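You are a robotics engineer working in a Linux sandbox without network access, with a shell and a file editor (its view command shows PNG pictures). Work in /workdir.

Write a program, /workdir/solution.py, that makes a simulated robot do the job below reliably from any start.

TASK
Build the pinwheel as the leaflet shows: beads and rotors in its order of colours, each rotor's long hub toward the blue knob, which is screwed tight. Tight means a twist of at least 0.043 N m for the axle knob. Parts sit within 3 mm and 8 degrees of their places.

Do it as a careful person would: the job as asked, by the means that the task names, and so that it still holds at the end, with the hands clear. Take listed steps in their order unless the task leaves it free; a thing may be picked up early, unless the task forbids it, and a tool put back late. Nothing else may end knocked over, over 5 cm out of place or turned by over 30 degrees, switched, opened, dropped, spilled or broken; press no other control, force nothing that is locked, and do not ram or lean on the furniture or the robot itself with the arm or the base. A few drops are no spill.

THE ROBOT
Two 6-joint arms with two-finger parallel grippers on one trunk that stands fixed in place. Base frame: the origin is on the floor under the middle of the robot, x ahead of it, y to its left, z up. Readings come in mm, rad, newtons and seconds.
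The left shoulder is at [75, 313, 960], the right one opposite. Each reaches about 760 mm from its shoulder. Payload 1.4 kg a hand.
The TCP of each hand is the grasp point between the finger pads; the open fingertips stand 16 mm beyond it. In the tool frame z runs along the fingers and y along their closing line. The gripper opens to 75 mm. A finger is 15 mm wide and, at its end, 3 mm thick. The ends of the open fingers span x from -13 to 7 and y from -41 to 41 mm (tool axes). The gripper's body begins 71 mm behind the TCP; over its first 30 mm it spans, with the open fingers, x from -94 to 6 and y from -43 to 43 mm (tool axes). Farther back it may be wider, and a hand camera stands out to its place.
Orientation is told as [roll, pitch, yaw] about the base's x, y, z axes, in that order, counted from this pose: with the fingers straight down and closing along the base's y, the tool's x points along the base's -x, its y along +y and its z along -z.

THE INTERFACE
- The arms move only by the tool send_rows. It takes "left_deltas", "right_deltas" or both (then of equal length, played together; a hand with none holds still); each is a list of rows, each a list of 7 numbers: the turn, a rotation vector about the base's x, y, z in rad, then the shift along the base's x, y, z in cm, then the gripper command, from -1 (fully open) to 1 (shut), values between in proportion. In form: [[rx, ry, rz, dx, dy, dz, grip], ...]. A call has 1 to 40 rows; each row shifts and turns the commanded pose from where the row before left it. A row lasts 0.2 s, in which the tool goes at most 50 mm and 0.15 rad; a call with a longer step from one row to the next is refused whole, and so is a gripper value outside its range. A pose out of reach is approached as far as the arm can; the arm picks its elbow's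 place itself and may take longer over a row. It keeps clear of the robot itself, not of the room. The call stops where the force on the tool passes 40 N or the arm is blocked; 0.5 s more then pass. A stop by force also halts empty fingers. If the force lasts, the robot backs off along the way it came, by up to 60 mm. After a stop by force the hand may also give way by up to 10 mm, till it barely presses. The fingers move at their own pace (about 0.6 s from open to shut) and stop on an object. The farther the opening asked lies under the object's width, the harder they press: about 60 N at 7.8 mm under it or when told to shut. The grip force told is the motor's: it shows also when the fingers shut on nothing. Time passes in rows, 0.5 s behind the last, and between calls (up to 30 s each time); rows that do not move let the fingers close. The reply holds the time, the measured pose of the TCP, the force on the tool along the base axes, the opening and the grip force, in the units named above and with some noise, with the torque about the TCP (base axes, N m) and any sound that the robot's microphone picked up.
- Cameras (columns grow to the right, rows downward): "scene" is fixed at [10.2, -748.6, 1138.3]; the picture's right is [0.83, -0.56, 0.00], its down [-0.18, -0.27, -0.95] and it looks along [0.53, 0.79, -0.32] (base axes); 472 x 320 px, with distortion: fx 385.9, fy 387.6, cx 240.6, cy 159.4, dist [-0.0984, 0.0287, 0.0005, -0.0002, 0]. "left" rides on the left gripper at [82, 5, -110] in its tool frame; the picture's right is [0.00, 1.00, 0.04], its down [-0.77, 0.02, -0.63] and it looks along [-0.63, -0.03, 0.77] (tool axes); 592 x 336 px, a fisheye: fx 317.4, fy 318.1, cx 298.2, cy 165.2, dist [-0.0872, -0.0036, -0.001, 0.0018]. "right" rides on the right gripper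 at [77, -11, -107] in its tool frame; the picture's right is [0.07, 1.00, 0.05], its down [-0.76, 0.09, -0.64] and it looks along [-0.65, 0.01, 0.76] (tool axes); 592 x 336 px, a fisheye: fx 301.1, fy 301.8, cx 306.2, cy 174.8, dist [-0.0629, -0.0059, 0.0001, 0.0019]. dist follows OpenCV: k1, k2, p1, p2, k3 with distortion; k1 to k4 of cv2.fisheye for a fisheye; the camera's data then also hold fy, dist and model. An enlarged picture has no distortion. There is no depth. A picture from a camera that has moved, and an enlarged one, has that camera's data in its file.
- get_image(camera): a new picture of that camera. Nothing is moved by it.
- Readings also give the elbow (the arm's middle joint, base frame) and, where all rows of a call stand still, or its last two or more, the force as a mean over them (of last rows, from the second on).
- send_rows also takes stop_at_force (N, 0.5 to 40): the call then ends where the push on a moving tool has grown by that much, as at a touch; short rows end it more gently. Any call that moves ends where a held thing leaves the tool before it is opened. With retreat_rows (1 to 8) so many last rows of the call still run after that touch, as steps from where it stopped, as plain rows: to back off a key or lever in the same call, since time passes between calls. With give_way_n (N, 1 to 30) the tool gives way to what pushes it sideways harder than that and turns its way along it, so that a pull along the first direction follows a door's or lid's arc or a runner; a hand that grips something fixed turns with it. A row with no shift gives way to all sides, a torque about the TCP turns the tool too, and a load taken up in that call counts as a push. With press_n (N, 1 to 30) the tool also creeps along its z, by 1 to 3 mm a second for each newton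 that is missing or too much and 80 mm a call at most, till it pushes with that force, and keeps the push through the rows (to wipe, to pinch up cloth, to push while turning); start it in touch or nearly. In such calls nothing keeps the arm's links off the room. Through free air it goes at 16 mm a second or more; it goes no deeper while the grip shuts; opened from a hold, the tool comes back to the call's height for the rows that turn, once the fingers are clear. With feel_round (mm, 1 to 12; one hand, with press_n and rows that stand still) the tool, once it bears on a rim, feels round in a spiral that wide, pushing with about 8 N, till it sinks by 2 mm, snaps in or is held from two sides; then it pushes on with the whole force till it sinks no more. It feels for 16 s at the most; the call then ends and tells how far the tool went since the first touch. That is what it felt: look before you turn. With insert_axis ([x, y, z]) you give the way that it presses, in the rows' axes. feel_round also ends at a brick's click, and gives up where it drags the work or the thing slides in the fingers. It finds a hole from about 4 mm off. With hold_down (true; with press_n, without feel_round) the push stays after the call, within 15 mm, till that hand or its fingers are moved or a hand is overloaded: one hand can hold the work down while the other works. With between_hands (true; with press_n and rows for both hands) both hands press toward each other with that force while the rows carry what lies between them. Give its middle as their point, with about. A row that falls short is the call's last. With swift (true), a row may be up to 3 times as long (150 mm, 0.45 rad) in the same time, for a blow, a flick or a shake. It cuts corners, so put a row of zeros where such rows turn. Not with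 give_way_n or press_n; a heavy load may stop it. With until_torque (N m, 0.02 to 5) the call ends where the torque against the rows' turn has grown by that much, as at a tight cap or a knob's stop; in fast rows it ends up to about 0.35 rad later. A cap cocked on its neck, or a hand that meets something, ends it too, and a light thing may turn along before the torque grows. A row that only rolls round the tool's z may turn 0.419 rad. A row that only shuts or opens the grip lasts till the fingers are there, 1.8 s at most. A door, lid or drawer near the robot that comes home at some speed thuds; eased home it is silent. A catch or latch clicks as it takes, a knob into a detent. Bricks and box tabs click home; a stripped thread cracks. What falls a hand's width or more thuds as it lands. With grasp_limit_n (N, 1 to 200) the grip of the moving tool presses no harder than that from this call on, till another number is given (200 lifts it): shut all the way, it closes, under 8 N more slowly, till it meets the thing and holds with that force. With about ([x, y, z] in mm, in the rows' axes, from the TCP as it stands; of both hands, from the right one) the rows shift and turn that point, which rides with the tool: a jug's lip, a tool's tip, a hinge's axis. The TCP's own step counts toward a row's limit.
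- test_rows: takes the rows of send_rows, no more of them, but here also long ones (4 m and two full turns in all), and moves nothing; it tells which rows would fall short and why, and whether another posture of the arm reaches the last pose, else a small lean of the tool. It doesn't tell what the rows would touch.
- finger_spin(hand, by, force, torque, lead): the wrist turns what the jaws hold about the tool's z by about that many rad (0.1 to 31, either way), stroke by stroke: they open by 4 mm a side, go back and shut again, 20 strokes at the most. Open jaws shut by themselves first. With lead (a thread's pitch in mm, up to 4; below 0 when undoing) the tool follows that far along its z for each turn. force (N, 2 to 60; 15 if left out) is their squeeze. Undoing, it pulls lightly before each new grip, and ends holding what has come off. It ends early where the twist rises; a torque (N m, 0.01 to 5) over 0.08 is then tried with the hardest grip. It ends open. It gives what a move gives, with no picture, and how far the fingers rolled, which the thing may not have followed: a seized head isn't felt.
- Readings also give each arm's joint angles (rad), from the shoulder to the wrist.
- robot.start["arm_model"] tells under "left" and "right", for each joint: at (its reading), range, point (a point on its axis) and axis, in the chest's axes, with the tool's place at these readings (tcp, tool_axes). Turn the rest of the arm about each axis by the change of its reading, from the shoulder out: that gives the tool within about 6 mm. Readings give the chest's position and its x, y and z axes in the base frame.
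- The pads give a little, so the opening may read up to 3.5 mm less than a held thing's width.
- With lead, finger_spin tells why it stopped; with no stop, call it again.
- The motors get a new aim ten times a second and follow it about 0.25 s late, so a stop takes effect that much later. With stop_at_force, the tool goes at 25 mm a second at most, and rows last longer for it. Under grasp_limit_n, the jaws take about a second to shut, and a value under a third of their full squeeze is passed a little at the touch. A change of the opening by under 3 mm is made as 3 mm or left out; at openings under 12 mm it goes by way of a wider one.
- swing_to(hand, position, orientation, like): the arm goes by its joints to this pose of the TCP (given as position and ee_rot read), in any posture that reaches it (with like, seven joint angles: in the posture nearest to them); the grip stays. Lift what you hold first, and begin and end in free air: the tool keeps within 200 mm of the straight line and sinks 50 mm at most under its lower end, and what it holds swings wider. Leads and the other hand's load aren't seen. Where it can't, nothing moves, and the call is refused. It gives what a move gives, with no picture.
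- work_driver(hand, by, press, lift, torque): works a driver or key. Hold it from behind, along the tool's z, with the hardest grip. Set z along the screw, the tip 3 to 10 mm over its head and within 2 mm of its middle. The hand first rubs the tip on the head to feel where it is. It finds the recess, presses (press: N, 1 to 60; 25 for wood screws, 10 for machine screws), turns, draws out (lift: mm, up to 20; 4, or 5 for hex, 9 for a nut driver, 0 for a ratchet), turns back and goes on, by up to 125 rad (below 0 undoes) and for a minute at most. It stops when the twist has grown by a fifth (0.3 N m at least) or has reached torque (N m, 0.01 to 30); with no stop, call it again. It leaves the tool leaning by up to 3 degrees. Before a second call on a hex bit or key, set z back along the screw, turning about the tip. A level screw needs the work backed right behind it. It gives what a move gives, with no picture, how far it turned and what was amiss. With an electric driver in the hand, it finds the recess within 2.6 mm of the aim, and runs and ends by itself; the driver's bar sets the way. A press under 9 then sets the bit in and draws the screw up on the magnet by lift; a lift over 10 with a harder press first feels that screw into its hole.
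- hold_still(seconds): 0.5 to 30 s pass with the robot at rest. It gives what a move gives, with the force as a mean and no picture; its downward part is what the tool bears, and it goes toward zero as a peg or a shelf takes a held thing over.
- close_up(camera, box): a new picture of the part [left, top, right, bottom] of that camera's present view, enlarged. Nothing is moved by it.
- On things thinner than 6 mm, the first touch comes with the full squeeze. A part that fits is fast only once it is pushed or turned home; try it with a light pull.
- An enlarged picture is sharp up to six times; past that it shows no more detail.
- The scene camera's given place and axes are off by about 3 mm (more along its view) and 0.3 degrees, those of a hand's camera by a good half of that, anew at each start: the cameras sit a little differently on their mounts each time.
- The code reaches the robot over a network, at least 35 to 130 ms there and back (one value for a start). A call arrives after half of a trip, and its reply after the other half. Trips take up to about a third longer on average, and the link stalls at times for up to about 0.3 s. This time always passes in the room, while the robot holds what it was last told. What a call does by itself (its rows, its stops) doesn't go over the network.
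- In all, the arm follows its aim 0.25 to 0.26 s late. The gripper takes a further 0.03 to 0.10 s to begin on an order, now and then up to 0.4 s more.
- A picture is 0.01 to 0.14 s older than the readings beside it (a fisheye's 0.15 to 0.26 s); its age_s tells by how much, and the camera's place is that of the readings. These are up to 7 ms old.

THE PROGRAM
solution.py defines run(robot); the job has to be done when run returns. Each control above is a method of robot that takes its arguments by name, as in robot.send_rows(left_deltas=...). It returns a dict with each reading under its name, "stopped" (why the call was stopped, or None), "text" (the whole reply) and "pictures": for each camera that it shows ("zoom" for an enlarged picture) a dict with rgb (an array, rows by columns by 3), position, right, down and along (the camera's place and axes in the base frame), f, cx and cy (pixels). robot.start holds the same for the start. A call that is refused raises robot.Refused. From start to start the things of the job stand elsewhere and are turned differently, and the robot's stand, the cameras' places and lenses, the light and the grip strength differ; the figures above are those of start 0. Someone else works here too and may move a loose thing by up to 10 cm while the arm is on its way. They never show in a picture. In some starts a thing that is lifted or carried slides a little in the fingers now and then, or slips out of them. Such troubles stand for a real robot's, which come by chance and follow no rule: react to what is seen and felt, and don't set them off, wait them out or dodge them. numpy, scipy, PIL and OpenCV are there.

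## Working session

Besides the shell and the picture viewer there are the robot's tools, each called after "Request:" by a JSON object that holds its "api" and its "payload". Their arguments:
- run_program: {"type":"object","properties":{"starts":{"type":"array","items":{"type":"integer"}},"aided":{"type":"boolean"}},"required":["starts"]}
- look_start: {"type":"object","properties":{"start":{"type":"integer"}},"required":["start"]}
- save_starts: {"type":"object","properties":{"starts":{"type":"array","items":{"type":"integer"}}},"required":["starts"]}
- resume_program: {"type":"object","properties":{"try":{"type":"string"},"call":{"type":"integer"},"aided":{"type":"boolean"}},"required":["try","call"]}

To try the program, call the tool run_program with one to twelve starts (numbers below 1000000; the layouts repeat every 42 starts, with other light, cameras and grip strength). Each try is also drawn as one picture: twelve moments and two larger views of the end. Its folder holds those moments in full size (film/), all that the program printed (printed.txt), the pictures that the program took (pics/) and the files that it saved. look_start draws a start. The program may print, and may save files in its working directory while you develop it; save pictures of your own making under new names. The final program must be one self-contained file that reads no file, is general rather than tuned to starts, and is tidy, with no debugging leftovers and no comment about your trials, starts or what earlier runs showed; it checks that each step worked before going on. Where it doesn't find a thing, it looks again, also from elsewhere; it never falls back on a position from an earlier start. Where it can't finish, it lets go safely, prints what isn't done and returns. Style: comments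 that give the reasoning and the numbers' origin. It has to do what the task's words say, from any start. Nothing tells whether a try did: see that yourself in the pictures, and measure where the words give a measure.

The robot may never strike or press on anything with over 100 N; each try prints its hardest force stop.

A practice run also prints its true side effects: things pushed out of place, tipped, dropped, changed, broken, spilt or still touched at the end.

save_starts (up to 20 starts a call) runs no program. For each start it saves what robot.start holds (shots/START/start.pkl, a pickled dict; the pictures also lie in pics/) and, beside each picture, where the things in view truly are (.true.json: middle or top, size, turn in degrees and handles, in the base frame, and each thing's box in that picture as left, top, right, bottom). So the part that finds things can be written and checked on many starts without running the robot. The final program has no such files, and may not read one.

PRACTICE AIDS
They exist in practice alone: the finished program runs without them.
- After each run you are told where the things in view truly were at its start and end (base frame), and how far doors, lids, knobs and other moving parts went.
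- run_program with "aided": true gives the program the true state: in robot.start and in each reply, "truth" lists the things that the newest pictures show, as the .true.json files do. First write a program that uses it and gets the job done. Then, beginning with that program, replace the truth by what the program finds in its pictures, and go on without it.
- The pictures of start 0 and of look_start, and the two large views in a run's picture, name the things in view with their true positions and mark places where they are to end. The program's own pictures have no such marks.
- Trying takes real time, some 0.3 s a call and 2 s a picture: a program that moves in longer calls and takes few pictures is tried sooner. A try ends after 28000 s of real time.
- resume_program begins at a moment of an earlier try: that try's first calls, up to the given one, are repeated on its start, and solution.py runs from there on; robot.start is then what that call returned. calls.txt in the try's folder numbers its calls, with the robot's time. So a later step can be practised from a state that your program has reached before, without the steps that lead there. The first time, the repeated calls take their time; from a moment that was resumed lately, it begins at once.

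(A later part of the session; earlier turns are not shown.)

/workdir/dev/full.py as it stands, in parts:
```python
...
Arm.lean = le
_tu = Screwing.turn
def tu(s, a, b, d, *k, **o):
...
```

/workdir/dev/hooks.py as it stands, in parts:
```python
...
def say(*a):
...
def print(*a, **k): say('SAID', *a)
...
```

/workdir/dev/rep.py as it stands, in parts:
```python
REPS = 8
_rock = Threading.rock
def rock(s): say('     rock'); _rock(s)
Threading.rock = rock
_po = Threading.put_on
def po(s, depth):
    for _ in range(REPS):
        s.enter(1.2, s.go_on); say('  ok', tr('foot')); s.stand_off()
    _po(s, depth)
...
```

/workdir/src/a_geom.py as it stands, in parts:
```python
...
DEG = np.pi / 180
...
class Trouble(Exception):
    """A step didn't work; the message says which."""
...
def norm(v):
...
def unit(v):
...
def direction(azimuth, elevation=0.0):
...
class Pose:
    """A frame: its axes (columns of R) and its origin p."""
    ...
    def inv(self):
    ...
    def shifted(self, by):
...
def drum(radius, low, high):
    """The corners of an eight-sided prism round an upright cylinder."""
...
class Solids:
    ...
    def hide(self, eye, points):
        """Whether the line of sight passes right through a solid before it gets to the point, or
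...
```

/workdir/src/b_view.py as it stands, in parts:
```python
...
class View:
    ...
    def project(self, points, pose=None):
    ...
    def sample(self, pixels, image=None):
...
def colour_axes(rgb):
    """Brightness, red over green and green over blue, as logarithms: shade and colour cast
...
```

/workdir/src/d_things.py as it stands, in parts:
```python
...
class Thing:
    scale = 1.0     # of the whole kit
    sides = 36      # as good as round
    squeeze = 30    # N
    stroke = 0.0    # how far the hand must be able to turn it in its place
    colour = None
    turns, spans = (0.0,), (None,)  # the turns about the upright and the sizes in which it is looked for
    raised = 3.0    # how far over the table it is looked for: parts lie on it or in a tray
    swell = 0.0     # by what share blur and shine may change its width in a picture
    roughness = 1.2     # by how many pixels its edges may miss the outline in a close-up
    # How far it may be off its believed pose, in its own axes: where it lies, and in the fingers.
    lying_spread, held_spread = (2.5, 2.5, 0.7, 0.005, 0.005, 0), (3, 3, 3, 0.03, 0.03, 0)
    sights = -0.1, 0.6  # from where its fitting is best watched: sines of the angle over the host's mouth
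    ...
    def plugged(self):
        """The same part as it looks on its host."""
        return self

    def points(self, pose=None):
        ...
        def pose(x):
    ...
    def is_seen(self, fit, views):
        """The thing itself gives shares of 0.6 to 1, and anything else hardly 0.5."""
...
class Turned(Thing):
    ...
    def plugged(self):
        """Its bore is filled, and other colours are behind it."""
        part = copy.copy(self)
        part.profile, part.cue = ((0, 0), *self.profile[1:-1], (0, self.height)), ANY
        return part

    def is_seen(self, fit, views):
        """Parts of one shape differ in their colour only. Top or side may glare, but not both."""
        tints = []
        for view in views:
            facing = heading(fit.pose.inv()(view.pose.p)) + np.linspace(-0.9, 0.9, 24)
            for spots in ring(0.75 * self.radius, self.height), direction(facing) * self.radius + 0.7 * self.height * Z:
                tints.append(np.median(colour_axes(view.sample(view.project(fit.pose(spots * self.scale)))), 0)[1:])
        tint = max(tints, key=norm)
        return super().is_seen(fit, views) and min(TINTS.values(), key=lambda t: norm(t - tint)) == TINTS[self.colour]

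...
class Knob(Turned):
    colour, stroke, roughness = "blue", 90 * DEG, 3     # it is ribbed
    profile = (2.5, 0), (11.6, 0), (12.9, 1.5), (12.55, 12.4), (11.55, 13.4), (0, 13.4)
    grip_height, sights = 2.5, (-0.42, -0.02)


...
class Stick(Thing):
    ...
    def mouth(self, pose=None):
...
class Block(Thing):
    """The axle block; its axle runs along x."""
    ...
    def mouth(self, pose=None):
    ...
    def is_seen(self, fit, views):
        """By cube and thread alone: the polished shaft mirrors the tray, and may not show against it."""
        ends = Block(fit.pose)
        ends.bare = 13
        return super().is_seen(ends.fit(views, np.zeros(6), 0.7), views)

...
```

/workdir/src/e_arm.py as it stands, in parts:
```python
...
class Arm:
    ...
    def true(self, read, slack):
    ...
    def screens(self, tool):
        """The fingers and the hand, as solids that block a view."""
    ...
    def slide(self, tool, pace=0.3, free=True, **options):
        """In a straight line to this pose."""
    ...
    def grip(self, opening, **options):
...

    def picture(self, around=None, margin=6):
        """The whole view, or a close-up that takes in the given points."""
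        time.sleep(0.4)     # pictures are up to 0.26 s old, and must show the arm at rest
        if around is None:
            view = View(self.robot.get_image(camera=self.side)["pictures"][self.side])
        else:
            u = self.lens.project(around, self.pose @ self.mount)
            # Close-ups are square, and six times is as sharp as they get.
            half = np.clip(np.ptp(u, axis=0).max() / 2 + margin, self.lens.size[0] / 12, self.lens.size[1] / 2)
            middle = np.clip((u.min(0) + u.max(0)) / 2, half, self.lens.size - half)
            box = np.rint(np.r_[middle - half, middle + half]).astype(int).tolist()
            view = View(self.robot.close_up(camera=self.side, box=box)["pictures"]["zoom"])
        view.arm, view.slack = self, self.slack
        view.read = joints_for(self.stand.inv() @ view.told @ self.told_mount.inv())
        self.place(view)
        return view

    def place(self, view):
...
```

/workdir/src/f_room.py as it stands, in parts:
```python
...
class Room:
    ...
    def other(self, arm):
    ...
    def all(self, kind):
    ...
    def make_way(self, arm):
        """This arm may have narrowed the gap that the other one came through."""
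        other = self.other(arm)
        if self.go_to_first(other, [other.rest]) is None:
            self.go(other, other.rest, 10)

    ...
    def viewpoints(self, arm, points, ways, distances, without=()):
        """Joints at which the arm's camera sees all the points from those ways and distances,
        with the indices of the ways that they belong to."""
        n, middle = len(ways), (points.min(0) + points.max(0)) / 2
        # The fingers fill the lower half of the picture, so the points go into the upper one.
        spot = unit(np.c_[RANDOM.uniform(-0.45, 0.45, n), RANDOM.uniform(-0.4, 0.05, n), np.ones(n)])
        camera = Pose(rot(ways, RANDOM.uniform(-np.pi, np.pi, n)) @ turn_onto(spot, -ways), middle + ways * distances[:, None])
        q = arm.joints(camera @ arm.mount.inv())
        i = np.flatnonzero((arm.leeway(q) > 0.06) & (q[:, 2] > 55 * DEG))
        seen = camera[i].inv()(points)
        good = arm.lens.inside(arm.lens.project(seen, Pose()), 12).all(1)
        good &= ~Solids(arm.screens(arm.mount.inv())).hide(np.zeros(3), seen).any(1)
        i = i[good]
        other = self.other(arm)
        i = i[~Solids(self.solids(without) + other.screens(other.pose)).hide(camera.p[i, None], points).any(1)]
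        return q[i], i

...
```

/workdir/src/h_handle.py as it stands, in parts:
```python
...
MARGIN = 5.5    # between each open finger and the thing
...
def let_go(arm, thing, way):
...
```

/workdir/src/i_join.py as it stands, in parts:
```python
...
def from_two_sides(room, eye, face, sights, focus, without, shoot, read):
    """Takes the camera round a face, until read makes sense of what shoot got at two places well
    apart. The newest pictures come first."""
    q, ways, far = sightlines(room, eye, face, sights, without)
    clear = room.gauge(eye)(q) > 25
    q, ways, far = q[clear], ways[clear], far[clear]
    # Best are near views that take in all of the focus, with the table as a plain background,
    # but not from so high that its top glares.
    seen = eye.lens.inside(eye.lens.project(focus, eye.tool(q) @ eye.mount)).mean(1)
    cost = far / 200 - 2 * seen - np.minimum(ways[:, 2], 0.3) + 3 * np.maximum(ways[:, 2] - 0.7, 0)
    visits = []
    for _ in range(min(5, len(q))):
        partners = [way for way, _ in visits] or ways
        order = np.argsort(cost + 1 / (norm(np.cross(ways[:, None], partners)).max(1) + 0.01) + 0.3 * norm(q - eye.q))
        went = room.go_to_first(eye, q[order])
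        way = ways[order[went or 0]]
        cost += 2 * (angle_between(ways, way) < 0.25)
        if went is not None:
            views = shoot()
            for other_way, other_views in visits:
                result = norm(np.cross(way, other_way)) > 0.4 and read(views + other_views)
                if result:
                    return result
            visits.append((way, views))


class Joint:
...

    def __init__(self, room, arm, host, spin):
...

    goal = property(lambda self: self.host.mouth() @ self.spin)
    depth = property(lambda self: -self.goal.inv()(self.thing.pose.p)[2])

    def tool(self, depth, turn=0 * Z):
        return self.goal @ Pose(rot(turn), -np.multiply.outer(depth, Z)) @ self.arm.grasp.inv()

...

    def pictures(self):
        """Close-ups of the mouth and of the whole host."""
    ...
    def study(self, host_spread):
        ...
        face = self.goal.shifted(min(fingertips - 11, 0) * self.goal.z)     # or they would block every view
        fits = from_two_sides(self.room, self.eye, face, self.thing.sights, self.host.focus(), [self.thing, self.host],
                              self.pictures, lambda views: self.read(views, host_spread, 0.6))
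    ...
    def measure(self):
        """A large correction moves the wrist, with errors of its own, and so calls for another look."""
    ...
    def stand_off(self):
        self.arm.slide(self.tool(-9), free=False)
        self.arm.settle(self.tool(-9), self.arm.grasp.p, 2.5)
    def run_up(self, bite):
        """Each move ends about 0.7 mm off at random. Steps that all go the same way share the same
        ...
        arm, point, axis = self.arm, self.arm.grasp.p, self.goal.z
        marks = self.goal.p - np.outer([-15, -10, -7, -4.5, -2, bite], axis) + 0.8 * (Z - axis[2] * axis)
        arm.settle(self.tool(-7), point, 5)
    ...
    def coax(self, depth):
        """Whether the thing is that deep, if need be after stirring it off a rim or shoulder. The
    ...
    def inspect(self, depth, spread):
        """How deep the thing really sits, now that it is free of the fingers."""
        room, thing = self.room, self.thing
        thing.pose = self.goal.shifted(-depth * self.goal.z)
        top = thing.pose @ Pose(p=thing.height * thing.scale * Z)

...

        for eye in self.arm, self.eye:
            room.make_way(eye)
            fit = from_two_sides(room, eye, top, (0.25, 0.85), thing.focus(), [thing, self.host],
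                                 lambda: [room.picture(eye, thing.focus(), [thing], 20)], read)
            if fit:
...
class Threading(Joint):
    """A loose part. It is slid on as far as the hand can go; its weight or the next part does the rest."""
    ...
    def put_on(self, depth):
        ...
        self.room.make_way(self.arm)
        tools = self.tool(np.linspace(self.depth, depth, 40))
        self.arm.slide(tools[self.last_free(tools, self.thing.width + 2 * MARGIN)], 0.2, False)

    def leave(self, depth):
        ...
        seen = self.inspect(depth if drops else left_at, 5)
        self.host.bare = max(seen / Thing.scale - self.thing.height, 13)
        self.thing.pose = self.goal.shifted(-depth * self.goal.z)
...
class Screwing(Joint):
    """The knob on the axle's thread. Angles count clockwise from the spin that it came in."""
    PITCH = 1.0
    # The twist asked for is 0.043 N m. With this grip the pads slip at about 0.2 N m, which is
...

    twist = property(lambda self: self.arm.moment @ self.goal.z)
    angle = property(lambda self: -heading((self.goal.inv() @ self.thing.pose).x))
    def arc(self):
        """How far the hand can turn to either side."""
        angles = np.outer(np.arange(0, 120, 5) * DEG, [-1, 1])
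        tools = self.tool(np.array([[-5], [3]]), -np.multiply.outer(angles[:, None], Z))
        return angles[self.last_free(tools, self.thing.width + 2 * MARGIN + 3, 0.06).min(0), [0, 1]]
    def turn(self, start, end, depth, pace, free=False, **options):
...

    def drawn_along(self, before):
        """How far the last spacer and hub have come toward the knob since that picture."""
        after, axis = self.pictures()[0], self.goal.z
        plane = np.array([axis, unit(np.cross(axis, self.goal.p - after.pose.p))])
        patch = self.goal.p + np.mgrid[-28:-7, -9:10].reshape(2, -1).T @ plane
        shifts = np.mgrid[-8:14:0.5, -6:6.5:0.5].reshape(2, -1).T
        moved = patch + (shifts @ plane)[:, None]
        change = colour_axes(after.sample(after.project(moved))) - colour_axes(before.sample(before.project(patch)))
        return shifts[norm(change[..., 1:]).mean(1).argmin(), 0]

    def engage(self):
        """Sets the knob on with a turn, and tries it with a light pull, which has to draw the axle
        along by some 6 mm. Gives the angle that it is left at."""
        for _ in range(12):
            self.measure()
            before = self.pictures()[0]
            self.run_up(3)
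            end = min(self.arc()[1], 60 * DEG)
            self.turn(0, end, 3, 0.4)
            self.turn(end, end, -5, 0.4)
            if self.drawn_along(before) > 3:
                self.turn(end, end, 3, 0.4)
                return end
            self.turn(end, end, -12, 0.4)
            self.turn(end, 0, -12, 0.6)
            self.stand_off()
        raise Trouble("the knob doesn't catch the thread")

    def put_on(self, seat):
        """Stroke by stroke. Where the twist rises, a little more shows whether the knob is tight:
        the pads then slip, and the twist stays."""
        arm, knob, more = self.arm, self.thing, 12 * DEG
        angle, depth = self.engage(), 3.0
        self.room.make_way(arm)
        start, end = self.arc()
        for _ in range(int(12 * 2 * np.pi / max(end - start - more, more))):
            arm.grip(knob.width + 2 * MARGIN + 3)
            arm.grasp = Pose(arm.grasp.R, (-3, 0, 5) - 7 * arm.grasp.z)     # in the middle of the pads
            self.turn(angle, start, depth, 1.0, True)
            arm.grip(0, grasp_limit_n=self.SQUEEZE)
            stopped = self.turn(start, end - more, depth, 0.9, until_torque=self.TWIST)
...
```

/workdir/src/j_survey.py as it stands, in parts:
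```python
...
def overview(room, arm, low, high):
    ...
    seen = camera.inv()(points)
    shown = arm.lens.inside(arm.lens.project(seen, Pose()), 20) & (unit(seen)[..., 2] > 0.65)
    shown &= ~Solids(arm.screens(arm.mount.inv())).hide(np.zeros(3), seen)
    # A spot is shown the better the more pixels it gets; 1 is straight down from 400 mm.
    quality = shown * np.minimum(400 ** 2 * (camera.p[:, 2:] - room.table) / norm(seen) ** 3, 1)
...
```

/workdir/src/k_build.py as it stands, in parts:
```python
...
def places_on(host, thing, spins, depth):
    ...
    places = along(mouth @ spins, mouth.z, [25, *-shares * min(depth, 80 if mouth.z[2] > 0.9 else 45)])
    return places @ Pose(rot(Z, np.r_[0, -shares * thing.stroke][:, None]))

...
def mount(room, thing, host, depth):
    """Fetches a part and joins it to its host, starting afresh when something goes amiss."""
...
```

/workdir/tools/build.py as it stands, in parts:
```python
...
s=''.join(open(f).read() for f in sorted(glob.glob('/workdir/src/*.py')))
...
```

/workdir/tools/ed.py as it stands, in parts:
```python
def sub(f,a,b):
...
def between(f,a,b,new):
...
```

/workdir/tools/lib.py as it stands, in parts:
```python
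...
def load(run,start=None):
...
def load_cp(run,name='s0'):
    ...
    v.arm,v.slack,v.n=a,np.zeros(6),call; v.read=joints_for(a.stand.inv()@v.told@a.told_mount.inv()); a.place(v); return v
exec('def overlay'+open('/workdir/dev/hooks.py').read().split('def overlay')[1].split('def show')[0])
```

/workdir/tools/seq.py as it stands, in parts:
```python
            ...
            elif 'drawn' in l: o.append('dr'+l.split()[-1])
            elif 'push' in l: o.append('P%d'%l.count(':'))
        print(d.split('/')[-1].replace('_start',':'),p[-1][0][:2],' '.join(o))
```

View /tmp/m.jpg

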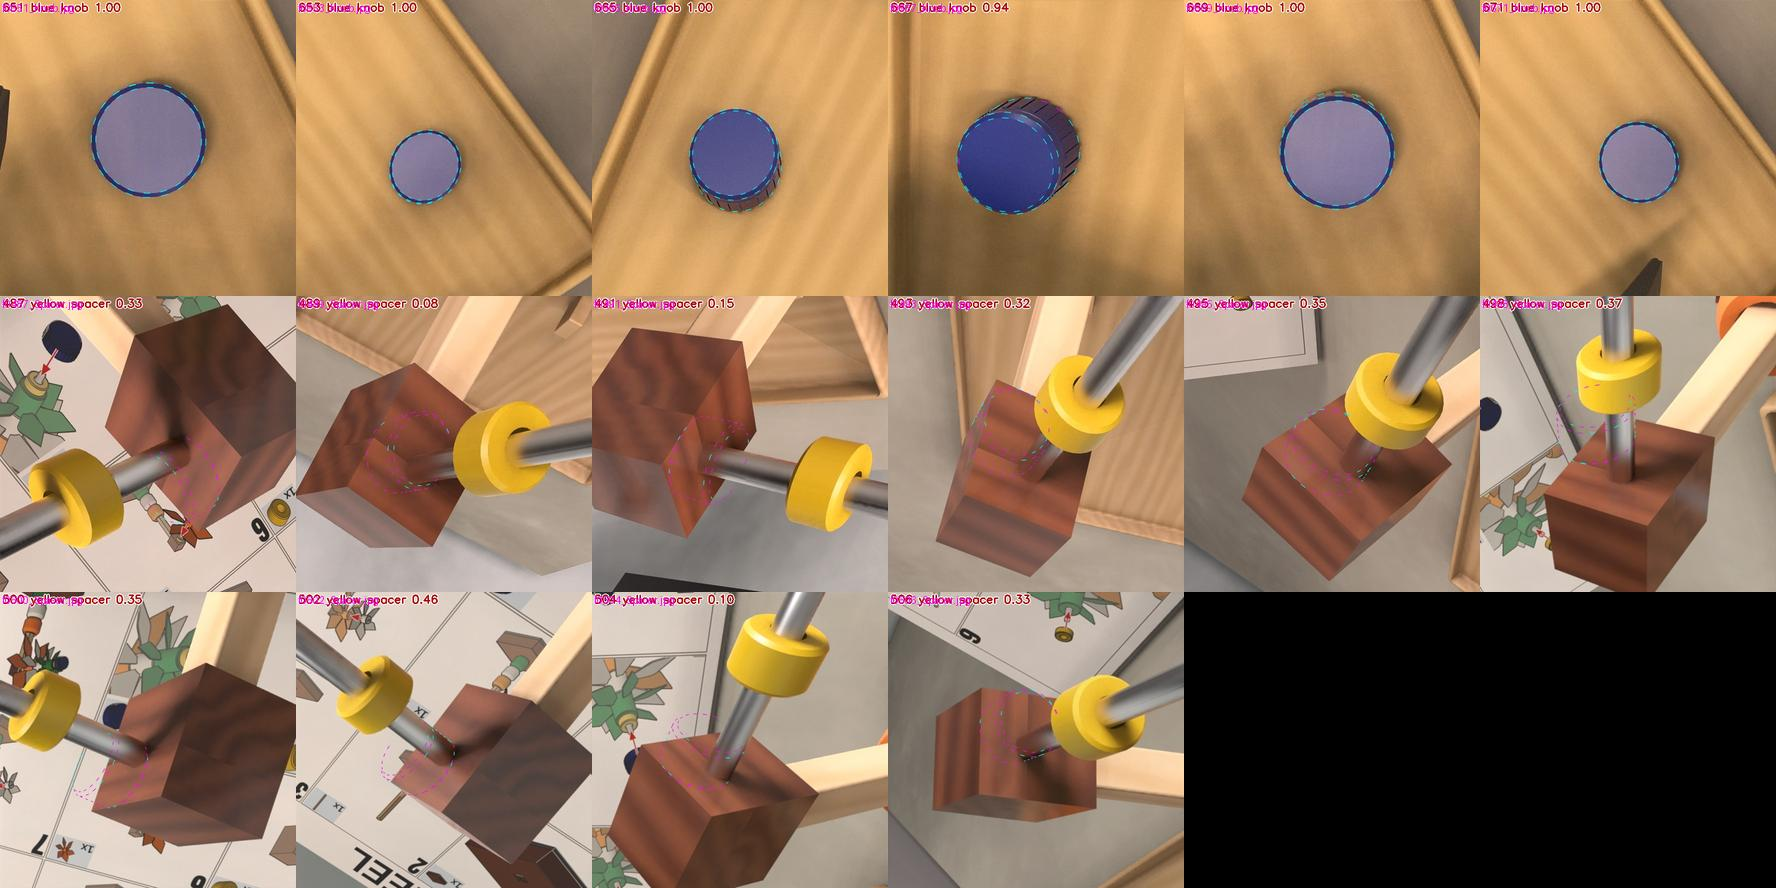

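```bash
cd /workdir && for d in runs/049* runs/051*; do echo $d $(grep "inspected \(yellow\|.* rotor\)" $d/log.txt | sed 's/.*\[\(.*\)\] want/\1/' | awk '{printf "%.0f(%+.0f) ", $4, -$3-$4}'); done; cat > /tmp/w.py <<'EOF'
exec(open('/workdir/tools/lib.py').read())
import sys
run,cp,a,b=sys.argv[1:5]
L=pickle.load(open(f'runs/{run}/log.pkl','rb')); room=load_cp(run,cp); m=Block(Pose(*[t for t in L['things'] if 'block' in t[0]][0][1:])).mouth()
for n,side,st,aim,read,w in L['wrench']:
    if int(a)<=n<=int(b):
        arm=getattr(room,side); print(n,side[0],int(st),read,'aim-read',(1000*(aim-read)).round(),m.inv()(arm.tool(arm.true(read,0*read))(16*Z)).round(1),w[:3]@m.R,w[3:]@m.R)
EOF
python /tmp/w.py 051_start61 s5 476 486;  python /tmp/w.py 051_start51 s10 778 792
```

```text
runs/049_start42 78(+2) 94(-1) 68(-2) 44(+0) 18(-0)
runs/049_start43 106(+0) 95(-2) 70(-1) 44(-2) 18(-0)
runs/049_start44 101(+2) 93(-5) 68(-4) 42(+0) 17(+1)
runs/049_start47 99(-1) 91(-3) 66(-0) 42(-1) 19(+0)
runs/049_start49 101(+3) 91(-2) 67(+4) 42(+1) 18(-1)
runs/049_start52 105(-4) 96(-1) 70(-0) 44(-1) 18(+1)
runs/049_start54 100(-1) 92(-2) 67(-1) 42(-0) 17(+1)
runs/049_start60 96(-4) 88(-5)
runs/051_start102 99(+1) 90(-3) 68(-5) 43(+0) 18(+1)
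runs/051_start46 101(+1) 93(-2) 68(-0) 42(-0) 18(-0)
runs/051_start48 102(-2) 93(-2) 67(-4) 44(-2) 18(+0)
runs/051_start50 83(-3) 97(-6) 71(-2) 45(-1) 18(-2)
runs/051_start51 78(-2) 97(-4) 70(-1) 46(-1) 18(+1)
runs/051_start55 86(-6) 92(-2) 66(-0) 42(-1) 19(+0)
runs/051_start56 106(-0) 97(-5) 71(-3) 44(-1) 19(+0)
runs/051_start57 82(+0) 96(+0) 70(+1) 44(-0) 19(+0)
runs/051_start58 101(-4) 92(-1) 68(+0) 43(+2) 18(+1)
runs/051_start59 100(-9) 92(-3) 67(-2) 42(-4) 19(+0)
runs/051_start61
runs/051_start84 101(+2) 94(+0) 69(-1) 44(+0) 19(+2)
476 r 0 [ 0.17  0.27  2.58 -1.14  0.94 -0.01] aim-read [ 1.  5. -6.  0.  2. -5.] [-4.2 -2.2 -1.4] [-0.9  -1.46  2.05] [-0.01  0.04 -0.04]
479 r 0 [ 0.22  0.29  2.56 -1.12  0.87 -0.  ] aim-read [-0.  2. -5. 11. -5.  4.] [ -1.6  -1.6 -15.8] [-1.49 -1.18  1.68] [-0.07  0.01  0.  ]
482 l 0 [ 0.31 -0.    1.49  1.27 -0.01 -0.  ] aim-read [-5. -7. -0. 15. 16. 11.] [ -96.  -253.7 -417.9] [1.29 0.39 0.21] [ 0.01 -0.    0.05]
483 r 0 [ 0.41  0.42  2.3  -1.04  0.68  0.03] aim-read [  4.   2.  -1.  20. -12.  -1.] [  -4.8   -0.2 -100.8] [-3.89 -2.45  6.  ] [-0.05 -0.12  0.05]
484 r 0 [ 0.41  0.42  2.3  -1.04  0.68  0.03] aim-read [ 2.  4. -0. 15. -8. -1.] [  -4.4   -0.5 -101. ] [-1.42 -1.64  4.53] [-0.   -0.06  0.07]
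485 r 0 [ 0.11  0.23  2.64 -1.14  0.97 -0.03] aim-read [ -7.   1.   1. -21.  20.  -2.] [-5.1  0.8 21.8] [ 2.11  1.33 -2.27] [ 0.08 -0.06 -0.06]
486 r 0 [ 0.51  0.18  2.1  -0.28  0.23  0.95] aim-read [-1.  7. -4. 12. -8. 11.] [ -52.1   -7.3 -114.4] [-0.1  -2.83  3.92] [-0.03  0.04  0.06]
778 l 0 [-0.08  0.63  1.63  0.13 -1.15  0.31] aim-read [ -1.   7. -10.   2.  -8.   2.] [ 0.4  1.2 -0.3] [-1.06  4.9   2.25] [-0.   -0.05  0.04]
779 l 0 [-0.21  0.41  2.25 -0.72 -0.73  0.87] aim-read [  1.   2.  -1. -10.   4.  16.] [ 2.7  1.9 -0.5] [-3.16 -0.48 -0.67] [ 0.01 -0.11  0.11]
780 l 0 [-0.19  0.4   2.27 -0.73 -0.75  0.88] aim-read [  5.  -7.  -5.  23. -16.  14.] [1.2 1.4 8. ] [ 1.97 -2.76 -4.3 ] [-0.14 -0.01  0.05]
783 l 0 [-0.21  0.4   2.24 -0.71 -0.73  0.87] aim-read [  2.   6.  -7.  15.   6. -11.] [ 1.6  2.4 -0.9] [-0.89  2.97  1.13] [ 0.06  0.06 -0.04]
784 r 0 [-0.3  -0.    1.49  1.21  0.02 -0.01] aim-read [ -3.  -3.  -3.  14.  -8. -12.] [ -92.5  310.  -411.9] [ 2.17 -0.41  0.71] [-0.   -0.03 -0.1 ]
785 l 0 [-0.21  0.41  2.24 -0.71 -0.72  0.87] aim-read [ 2.  4. -6. 13. -0. -8.] [ 2.3  1.2 -0.3] [-1.17  2.74  2.63] [ 0.03  0.04 -0.07]
786 l 0 [-0.05  0.92  1.39  0.01 -1.44 -0.59] aim-read [  2.   6.  21. -83. -19. -66.] [ 2.2  5.7 -3.9] [-2.13 -0.12  0.48] [-0.05 -0.05  0.01]
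787 l 0 [-0.05  0.92  1.39  0.   -1.44 -0.6 ] aim-read [  2.   4.  20. -69. -16. -50.] [ 1.7  5.3 -3.8] [-1.72 -0.59  0.33] [-0.07 -0.06 -0.01]
788 l 0 [-0.27  0.57  2.36 -1.19 -0.59  1.19] aim-read [ 3.  3. -3. -6. -3. 10.] [ 5.  -3.7 -4.7] [-2.7   0.08 -0.12] [ 0.04 -0.07  0.11]
789 l 0 [-0.28  0.66  2.36 -1.37 -0.56  1.34] aim-read [  3.   3.   1. -12.  -1.  10.] [ 3.2 -4.5 -5.4] [-2.19 -0.11 -0.16] [ 0.02 -0.08  0.13]
790 l 0 [-0.28  0.66  2.37 -1.37 -0.56  1.34] aim-read [ 3.  3. -0. -4. -4.  9.] [ 1.9 -4.5 -5.2] [-2.53  0.19  0.46] [ 0.04 -0.02  0.1 ]
791 l 0 [-0.21  0.65  2.43 -1.43 -0.62  1.34] aim-read [  4. -10.   3.  -8. -18.  -9.] [ 4.  -4.1 21.7] [ 2.39 -2.58 -1.23] [-0.   -0.07  0.04]
792 l 0 [-0.26  0.18  2.3  -0.44 -0.73  1.75] aim-read [ -4.  -9. -10.  38.  -5.  10.] [-55.1  33.1  -5.4] [ 2.92 -0.29 -0.16] [-0.08  0.02 -0.02]
```

```bash
cd /workdir && cat > /tmp/e5.py <<'EOF'
exec(open('/workdir/tools/ed.py').read())
sub('src/e_arm.py','''    def picture(self, around=None, margin=6):''','''    def sees(self, points, margin):
        """Which of these points, in its camera's axes, are in the picture and not behind its own fingers."""
        inside = self.lens.inside(self.lens.project(points, Pose()), margin)
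        return inside & ~Solids(self.screens(self.mount.inv())).hide(np.zeros(3), points)

    def picture(self, around=None, margin=6):''')
between('src/f_room.py','        seen = camera[i].inv()(points)','        other = self.other(arm)\n        i = i[~','''        i = i[arm.sees(camera[i].inv()(points), 12).all(1)]
''')
between('src/j_survey.py','    shown = arm.lens.inside(','    # A spot is shown','''    shown = arm.sees(seen, 20) & (unit(seen)[..., 2] > 0.65)
''')
f='src/i_join.py'
between(f,'    seen = eye.lens.inside(','    visits = []','''    camera, other = eye.tool(q) @ eye.mount, room.other(eye)
    seen = eye.sees(camera.inv()(focus), 0) & ~Solids(other.screens(other.pose)).hide(camera.p[:, None], focus)
    cost = far / 200 - 5 * seen.mean(1) - np.minimum(ways[:, 2], 0.3) + 3 * np.maximum(ways[:, 2] - 0.7, 0)
''')
sub(f,'''        fits = from_two_sides(self.room, self.eye, face, self.thing.sights, self.host.focus(), [self.thing, self.host],''',
'''        focus = np.vstack([self.host.focus(), self.goal(drum(7, -22, -12)), self.thing.pose(drum(5, 3, 9))])
        fits = from_two_sides(self.room, self.eye, face, self.thing.sights, focus, [self.thing, self.host],''')
sub(f,'self.arm.slide(self.tool(-9), free=False)','self.arm.slide(self.tool(-9), 0.08, False)  # slowly, so that a tilted host doesn\'t fall back with a jolt')
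sub(f,'''    depth = property(lambda self: -self.goal.inv()(self.thing.pose.p)[2])
''','''    depth = property(lambda self: -self.goal.inv()(self.thing.pose.p)[2])
    up = property(lambda self: Z - self.goal.z[2] * self.goal.z)    # across the axis, so none on an upright one
''')
sub(f,'+ 0.8 * (Z - axis[2] * axis)','+ 0.8 * self.up')
between(f,'        thing.pose = self.goal.shifted(-depth * self.goal.z)\n        top =','        for eye in self.arm, self.eye:','''        places = [self.goal.shifted((short - depth) * self.goal.z) for short in (0, 2.5 * spread)]
        focus = np.vstack([place(thing.pose.inv()(thing.focus())) for place in places])
        thing.pose = places[0]
        top = thing.pose @ Pose(p=thing.height * thing.scale * Z)

        def read(views):
            sought = thing.plugged()
            for sought.pose in places:
                fit = sought.fit(views, (2.5, 2.5, spread, *thing.held_spread[3:]), 0.6)
                if thing.is_seen(fit, views):
                    return fit

''')
sub(f,'''(0.25, 0.85), thing.focus(), [thing, self.host],
                                 lambda: [room.picture(eye, thing.focus(), [thing], 20)], read)''','''(0.25, 0.85), focus, [thing, self.host],
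                                 lambda: [room.picture(eye, focus, [thing], 15)], read)''')
sub(f,'''        tools = self.tool(np.linspace(self.depth, depth, 40))
''','''        # The axle gives way upward only, and least near the block, where a short part would bind.
        tools = self.tool(np.linspace(self.depth, min(depth, 7 * self.thing.height), 40)).shifted(self.up)
''')
sub(f,'self.thing.height, 13)','self.thing.height, 11)')
between(f,'    PITCH = 1.0','    twist = property','''    PITCH, CATCH = 1.0, 3.5     # the thread's pitch, and the depth at which it begins
    TURNS = 4, 12   # it has 4.6 turns, and takes more as the pads slip
    # The twist asked for is 0.043 N m, and readings scatter by 0.015. With this grip the pads slip
    # at about 0.15 N m, a third of what would tip the pinwheel over.
    TWIST, SQUEEZE = 0.06, 10
    TRIAL = 12 * DEG    # enough to take up the give of wrist and pinwheel
    tight = False

''')
between(f,'    def drawn_along(self, before):',None,'''    def drawn_along(self, before):
        """How far the last spacer and hub have come toward the knob since that picture."""
        after, axis = self.pictures()[0], self.goal.z
        plane = np.array([axis, unit(np.cross(axis, self.goal.p - after.pose.p))])
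        patch = self.goal.p + np.mgrid[-28:-7, -9:10].reshape(2, -1).T @ plane
        shifts = np.mgrid[-8:16:0.5, -6:6.5:0.5].reshape(2, -1).T
        moved = patch + (shifts @ plane)[:, None]
        shown = self.eye.sees(before.pose.inv()(patch), 0) & self.eye.sees(after.pose.inv()(moved), 0)
        change = colour_axes(after.sample(after.project(moved))) - colour_axes(before.sample(before.project(patch)))
        return shifts[(((norm(change[..., 1:]) * shown).sum(1) + 5) / (shown.sum(1) + 5)).argmin(), 0]

    def engage(self):
        """Sets the knob on with a turn, and tries it with a light pull. That has to draw the axle
        along by more than the 5.5 mm of play that the stick has. Gives the angle that it is left at."""
        for _ in range(10):
            self.measure()
            before = self.pictures()[0]
            self.run_up(self.CATCH)
            self.coax(1.2)
            back, on = np.clip(self.arc(), *Knob.stroke)
            self.turn(0, on, self.CATCH, 0.4)
            self.turn(on, on, -7, 0.06)
            if self.drawn_along(before) > 6.5:
                self.turn(on, on, self.CATCH, 0.06)
                return on
            # Undone by more than it was turned on, in case it has caught after all.
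            for start, end, depth, pace in (on, on, 0, 0.06), (on, back, 0, 0.4), (back, back, -12, 0.06), (back, 0, -12, 0.6):
                self.turn(start, end, depth, pace)
            self.stand_off()
        raise Trouble("the knob doesn't catch the thread")

    def release(self):
        self.arm.grip(self.thing.width + 2 * MARGIN + 3)
        self.arm.grasp = Pose(self.arm.grasp.R, (-3, 0, 5) - 7 * self.arm.grasp.z)  # in the middle of the pads from now on

    def resistance(self, angle, depth):
        """The twist that the knob withstands: the reading after a little more turning, less that
        after the same move with open fingers, which is the wrist's own friction."""
        self.turn(angle, angle + self.TRIAL, depth, 0.3)
        gripping = self.twist
        self.release()
        self.turn(angle + self.TRIAL, angle, depth, 0.6)
        self.turn(angle, angle + self.TRIAL, depth, 0.3)
        return gripping - self.twist

    def put_on(self, seat):
        """Stroke by stroke, until the knob has withstood the twist twice running."""
        angle, turns, withstood = self.engage(), 0.0, 0
        self.room.make_way(self.arm)
        start, end = self.arc() - (0, self.TRIAL)
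        self.release()
        for _ in range(int(self.TURNS[1] * 2 * np.pi / max(end - start, self.TRIAL))):
            depth = min(self.CATCH + self.PITCH * turns, seat)
            self.turn(angle, start, depth, 1.0, True)
            self.arm.grip(0, grasp_limit_n=self.SQUEEZE)
            stopped = self.turn(start, start + self.TRIAL if withstood else end, depth, 0.9, until_torque=self.TWIST + 0.01)
            angle = np.clip(self.angle, start, end)
            turns += (angle - start) / (2 * np.pi)
            if stopped or turns > self.TURNS[0]:
                withstood = withstood + 1 if self.resistance(angle, depth) > self.TWIST else 0
            else:
                withstood = 0
                self.release()
            self.tight = withstood == 2
            if self.tight:
                break

    def leave(self, seat):
        let_go(self.arm, self.thing, 25 * self.goal.z)
        return self.inspect(seat, 5) > seat - 6 and self.tight  # the pull leaves the stick leaning by up to its play
''')
sub(f,'''        tools = self.tool(np.array([[-5], [3]]),''','''        tools = self.tool(np.array([[-7], [self.CATCH]]),''')
f='src/d_things.py'
sub(f,'''        """The same part as it looks on its host."""
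        return self
''','''        """A copy of the part that looks as it does on its host."""
        return copy.copy(self)
''')
sub(f,'        part = copy.copy(self)\n','        part = super().plugged()\n')
sub(f,'''direction(facing) * self.radius + 0.7 * self.height * Z:''','''0.85 * self.radius * direction(facing) + 0.7 * self.height * Z:''')
sub(f,'ends.bare = 13','ends.bare = 11')
sub(f,'    stroke = 0.0    # how far the hand must be able to turn it in its place','    stroke = 0, 0   # how far the hand must be able to turn it in its place, back and on')
sub(f,'"blue", 90 * DEG, 3 ','"blue", (-30 * DEG, 60 * DEG), 3 ')
sub(f,'2.5, (-0.42, -0.02)','2.5, (-0.52, -0.12)')
sub('src/k_build.py','np.r_[0, -shares * thing.stroke][:, None]','-np.r_[0, np.linspace(*thing.stroke, 4)][:, None]')
sub('dev/hooks.py','''_tu = Screwing.turn''','''_rock = Threading.rock
def rock(s): say('     rock'); _rock(s)
Threading.rock = rock
_rs = Screwing.resistance
def rs(s, a, d): r = _rs(s, a, d); say('  resistance %d at %d d %.1f' % (1000 * r, a / DEG, d)); return r
Screwing.resistance = rs
_tu = Screwing.turn''')
sub('tools/seq.py',"            elif 'push' in l","            elif 'resistance' in l: o.append('M%s@%s'%(l.split()[-5],l.split()[-1]))\n            elif 'push' in l")
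EOF
python /tmp/e5.py; grep -n "def viewpoints" -A16 src/f_room.py; python tools/build.py hooks full; bash tools/dryall.sh 0; cat /tmp/dry0.txt | cut -c1-200
```

```text
142:    def viewpoints(self, arm, points, ways, distances, without=()):
143-        """Joints at which the arm's camera sees all the points from those ways and distances,
144-        with the indices of the ways that they belong to."""
145-        n, middle = len(ways), (points.min(0) + points.max(0)) / 2
146-        # The fingers fill the lower half of the picture, so the points go into the upper one.
147-        spot = unit(np.c_[RANDOM.uniform(-0.45, 0.45, n), RANDOM.uniform(-0.4, 0.05, n), np.ones(n)])
148-        camera = Pose(rot(ways, RANDOM.uniform(-np.pi, np.pi, n)) @ turn_onto(spot, -ways), middle + ways * distances[:, None])
149-        q = arm.joints(camera @ arm.mount.inv())
150-        i = np.flatnonzero((arm.leeway(q) > 0.06) & (q[:, 2] > 55 * DEG))
151-        i = i[arm.sees(camera[i].inv()(points), 12).all(1)]
152-        other = self.other(arm)
153-        i = i[~Solids(self.solids(without) + other.screens(other.pose)).hide(camera.p[i, None], points).any(1)]
154-        return q[i], i
155-
156-    def look_from(self, arm, points, way, cone, distance, without=(), margin=20):
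157-        """Takes the camera to where it sees the points from about this way and distance, if it can.
158-        It strays by up to three times the cone's angle, and goes farther off, where it has to."""
2360 lines
0 0 [577.  -6.] FAIL the blue knob isn't home 29s |sti l1.7 l1.8 |bea l4.4 |bea l3.9 |bea l3.8 |blo l1.8 r4.8 |spa l1.2 r3.2 |rot r3.4 |rot r2.8 |rot r3.0 |spa l3.7 r4.4 |kno r3.2 arc -95 85
1 0 [411. -30.] FAIL the blue knob isn't home 25s |sti l1.8 |bea l2.2 |bea l2.4 |bea l2.6 |blo r2.9 |spa l11.5 r3.7 |rot r2.7 |rot r2.7 |rot r2.7 |spa l6.3 |kno r2.9 arc -59 59
2 0 [418. -98.] FAIL the blue knob isn't home 29s |sti r1.8 |bea l3.1 |bea l2.8 |bea r2.3 |blo r3.4 |spa r12.8 r2.8 |rot r2.3 |rot r2.5 |rot r2.3 |spa r5.4 |kno r1.3 r3.1 arc -40 59
3 0 [527. -79.] FAIL the blue knob isn't home 28s |sti r2.4 |bea l2.9 |bea l2.8 |bea l2.9 |blo l1.1 r2.8 |spa l5.2 |rot r2.8 |rot r2.6 |rot r2.4 |spa r4.6 |kno r3.5 arc -70 100
4 0 [524.  51.] FAIL the blue knob isn't home 32s |sti l2.8 |bea l2.7 |bea l2.7 |bea l2.3 |blo l0.9 r3.3 |spa l1.3 r3.0 |rot r3.3 |rot r2.1 |rot r2.3 |spa l1.2 r4.0 |kno r4.2 arc -45 115
5 0 [485.  85.] FAIL the blue knob isn't home 32s |sti l3.2 |bea l2.2 |bea l2.5 |bea l2.3 |blo l0.9 r3.2 |spa l1.1 r2.9 |rot r2.9 |rot r2.2 |rot r2.1 |spa r6.0 |kno r3.4 r2.6 arc -70 100
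6 0 [ 553. -158.] FAIL the blue knob isn't home 31s |sti r1.9 r1.7 |bea l1.6 r2.3 |bea l1.1 r2.5 |bea l1.0 r2.8 |blo r3.2 |spa r5.0 |rot r3.4 |rot r3.3 |rot r3.6 |spa r5.0 |kno r3.7 arc -45 115
7 0 [587. -46.] FAIL the blue knob isn't home 29s |sti l3.4 |bea l4.6 |bea l4.2 |bea r3.1 |blo l1.3 r3.5 |spa r3.1 |rot r3.0 |rot r2.5 |rot r2.7 |spa r7.6 |kno r1.2 r2.8 arc -90 75
8 0 [ 571. -159.] FAIL the blue knob isn't home 28s |sti r1.8 r1.7 |bea r4.1 |bea l1.0 r2.8 |bea l1.0 r3.0 |blo r3.5 |spa r3.2 |rot r2.7 |rot r2.4 |rot r2.4 |spa r4.2 |kno r2.9 arc -45 85
9 0 [560. -10.] FAIL the blue knob isn't home 30s |sti l2.3 |bea l3.6 |bea l3.7 |bea l3.5 |blo l0.9 r2.9 |spa l1.1 r3.0 |rot r2.8 |rot r2.6 |rot r2.7 |spa l6.9 r4.3 |kno r2.9 arc -50 115
10 0 [465. -66.] FAIL the blue knob isn't home 29s |sti l1.8 |bea l2.8 |bea l2.6 |bea l2.7 |blo r3.8 |spa l5.4 |rot r2.6 |rot r2.8 |rot r2.8 |spa l2.0 r4.2 |kno r1.5 r2.9 arc -90 70
11 0 [ 475. -106.] FAIL the blue knob isn't home 27s |sti l3.3 |bea l5.7 |bea l2.8 |bea r2.3 |blo l0.9 r2.5 |spa r3.8 |rot r2.4 |rot r2.3 |rot r2.6 |spa r4.9 |kno r3.1 arc -55 65
12 0 [ 379. -117.] FAIL the blue knob isn't home 34s |sti r1.8 |bea l2.5 x |bea l2.7 |bea l2.8 |blo r3.8 |spa l2.8 |rot r2.3 l4.1 |rot r1.0 l2.6 |rot r1.1 l2.5 |spa l4.3 |kno r1.1 l2.8 arc -75 75
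13 0 [459. -72.] FAIL the blue knob isn't home 27s |sti l2.1 |bea l3.3 |bea l2.8 |bea l3.3 |blo l2.8 |spa r3.9 |rot r3.0 |rot r2.9 |rot r3.0 |spa r8.3 |kno r4.8 arc -29 55
14 0 [399. -72.] FAIL the blue knob isn't home 27s |sti r1.6 |bea l2.3 |bea l2.4 |bea l2.4 |blo r3.0 |spa l1.3 r3.5 |rot r2.6 |rot r2.5 |rot r2.6 |spa r5.2 |kno r4.2 arc -40 59
15 0 [ 451. -118.] FAIL the blue knob isn't home 28s |sti r2.5 |bea l2.7 |bea l2.8 |bea l3.0 |blo r2.6 |spa l4.6 |rot r3.1 |rot r2.9 |rot r2.9 |spa l5.3 |kno r1.4 r3.1 arc -59 100
16 0 [478.   0.] FAIL the blue knob isn't home 32s |sti l1.6 |bea l2.3 |bea l2.3 |bea l2.3 |blo l0.9 r3.0 |spa l1.1 r3.1 |rot r2.3 |rot r2.4 |rot r2.4 |spa r4.7 |kno r4.3 arc -45 90
NOWAY ['complete', 'put_on', 'make_way', 'go'] right [  66.   62.   78.  -39.  -77. -105.] [-16.   0.  86.  74.   0.   0.] [15. 50.] other [-32.  32.  78.  41.  20. -32.]
17 0 [503.  67.] FAIL the blue knob isn't home 29s |sti l2.8 |bea l2.3 |bea l2.4 x x |bea l2.6 |blo l3.2 |spa r5.0 |rot r2.5 |rot r2.3 |rot r2.4 |spa l1.1 r4.1 |kno r5.9 arc -29 70
18 0 [512.  55.] FAIL the blue knob isn't home 27s |sti l2.2 |bea l2.4 |bea l2.3 |bea l2.5 |blo l3.3 r17.4 |spa r4.0 |rot r2.8 |rot r2.4 |rot r2.3 |spa r4.9 |kno r1.3 r2.7 arc -55 115
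19 0 [461.  12.] FAIL the blue knob isn't home 30s |sti l2.6 |bea l2.5 |bea l2.4 |bea l2.3 |blo l1.0 r2.5 |spa l1.1 r2.9 |rot r2.3 |rot r2.1 |rot r2.2 |spa r5.7 |kno r3.4 arc -59 90Traceback (most recent call last):
  File "/tmp/e5.py", line 141, in <module>
    sub('dev/hooks.py','''_tu = Screwing.turn''','''_rock = Threading.rock
    ~~~^^^^^^^^^^^^^^^^^^^^^^^^^^^^^^^^^^^^^^^^^^^^^^^^^^^^^^^^^^^^^^^^^^^
    def rock(s): say('     rock'); _rock(s)
    ^^^^^^^^^^^^^^^^^^^^^^^^^^^^^^^^^^^^^^^
    ...<3 lines>...
    Screwing.resistance = rs
    ^^^^^^^^^^^^^^^^^^^^^^^^
    _tu = Screwing.turn''')
    ^^^^^^^^^^^^^^^^^^^^^^^
  File "<string>", line 2, in sub
AssertionError: ('/workdir/dev/hooks.py', '_tu = Screwing.turn', 0)
```

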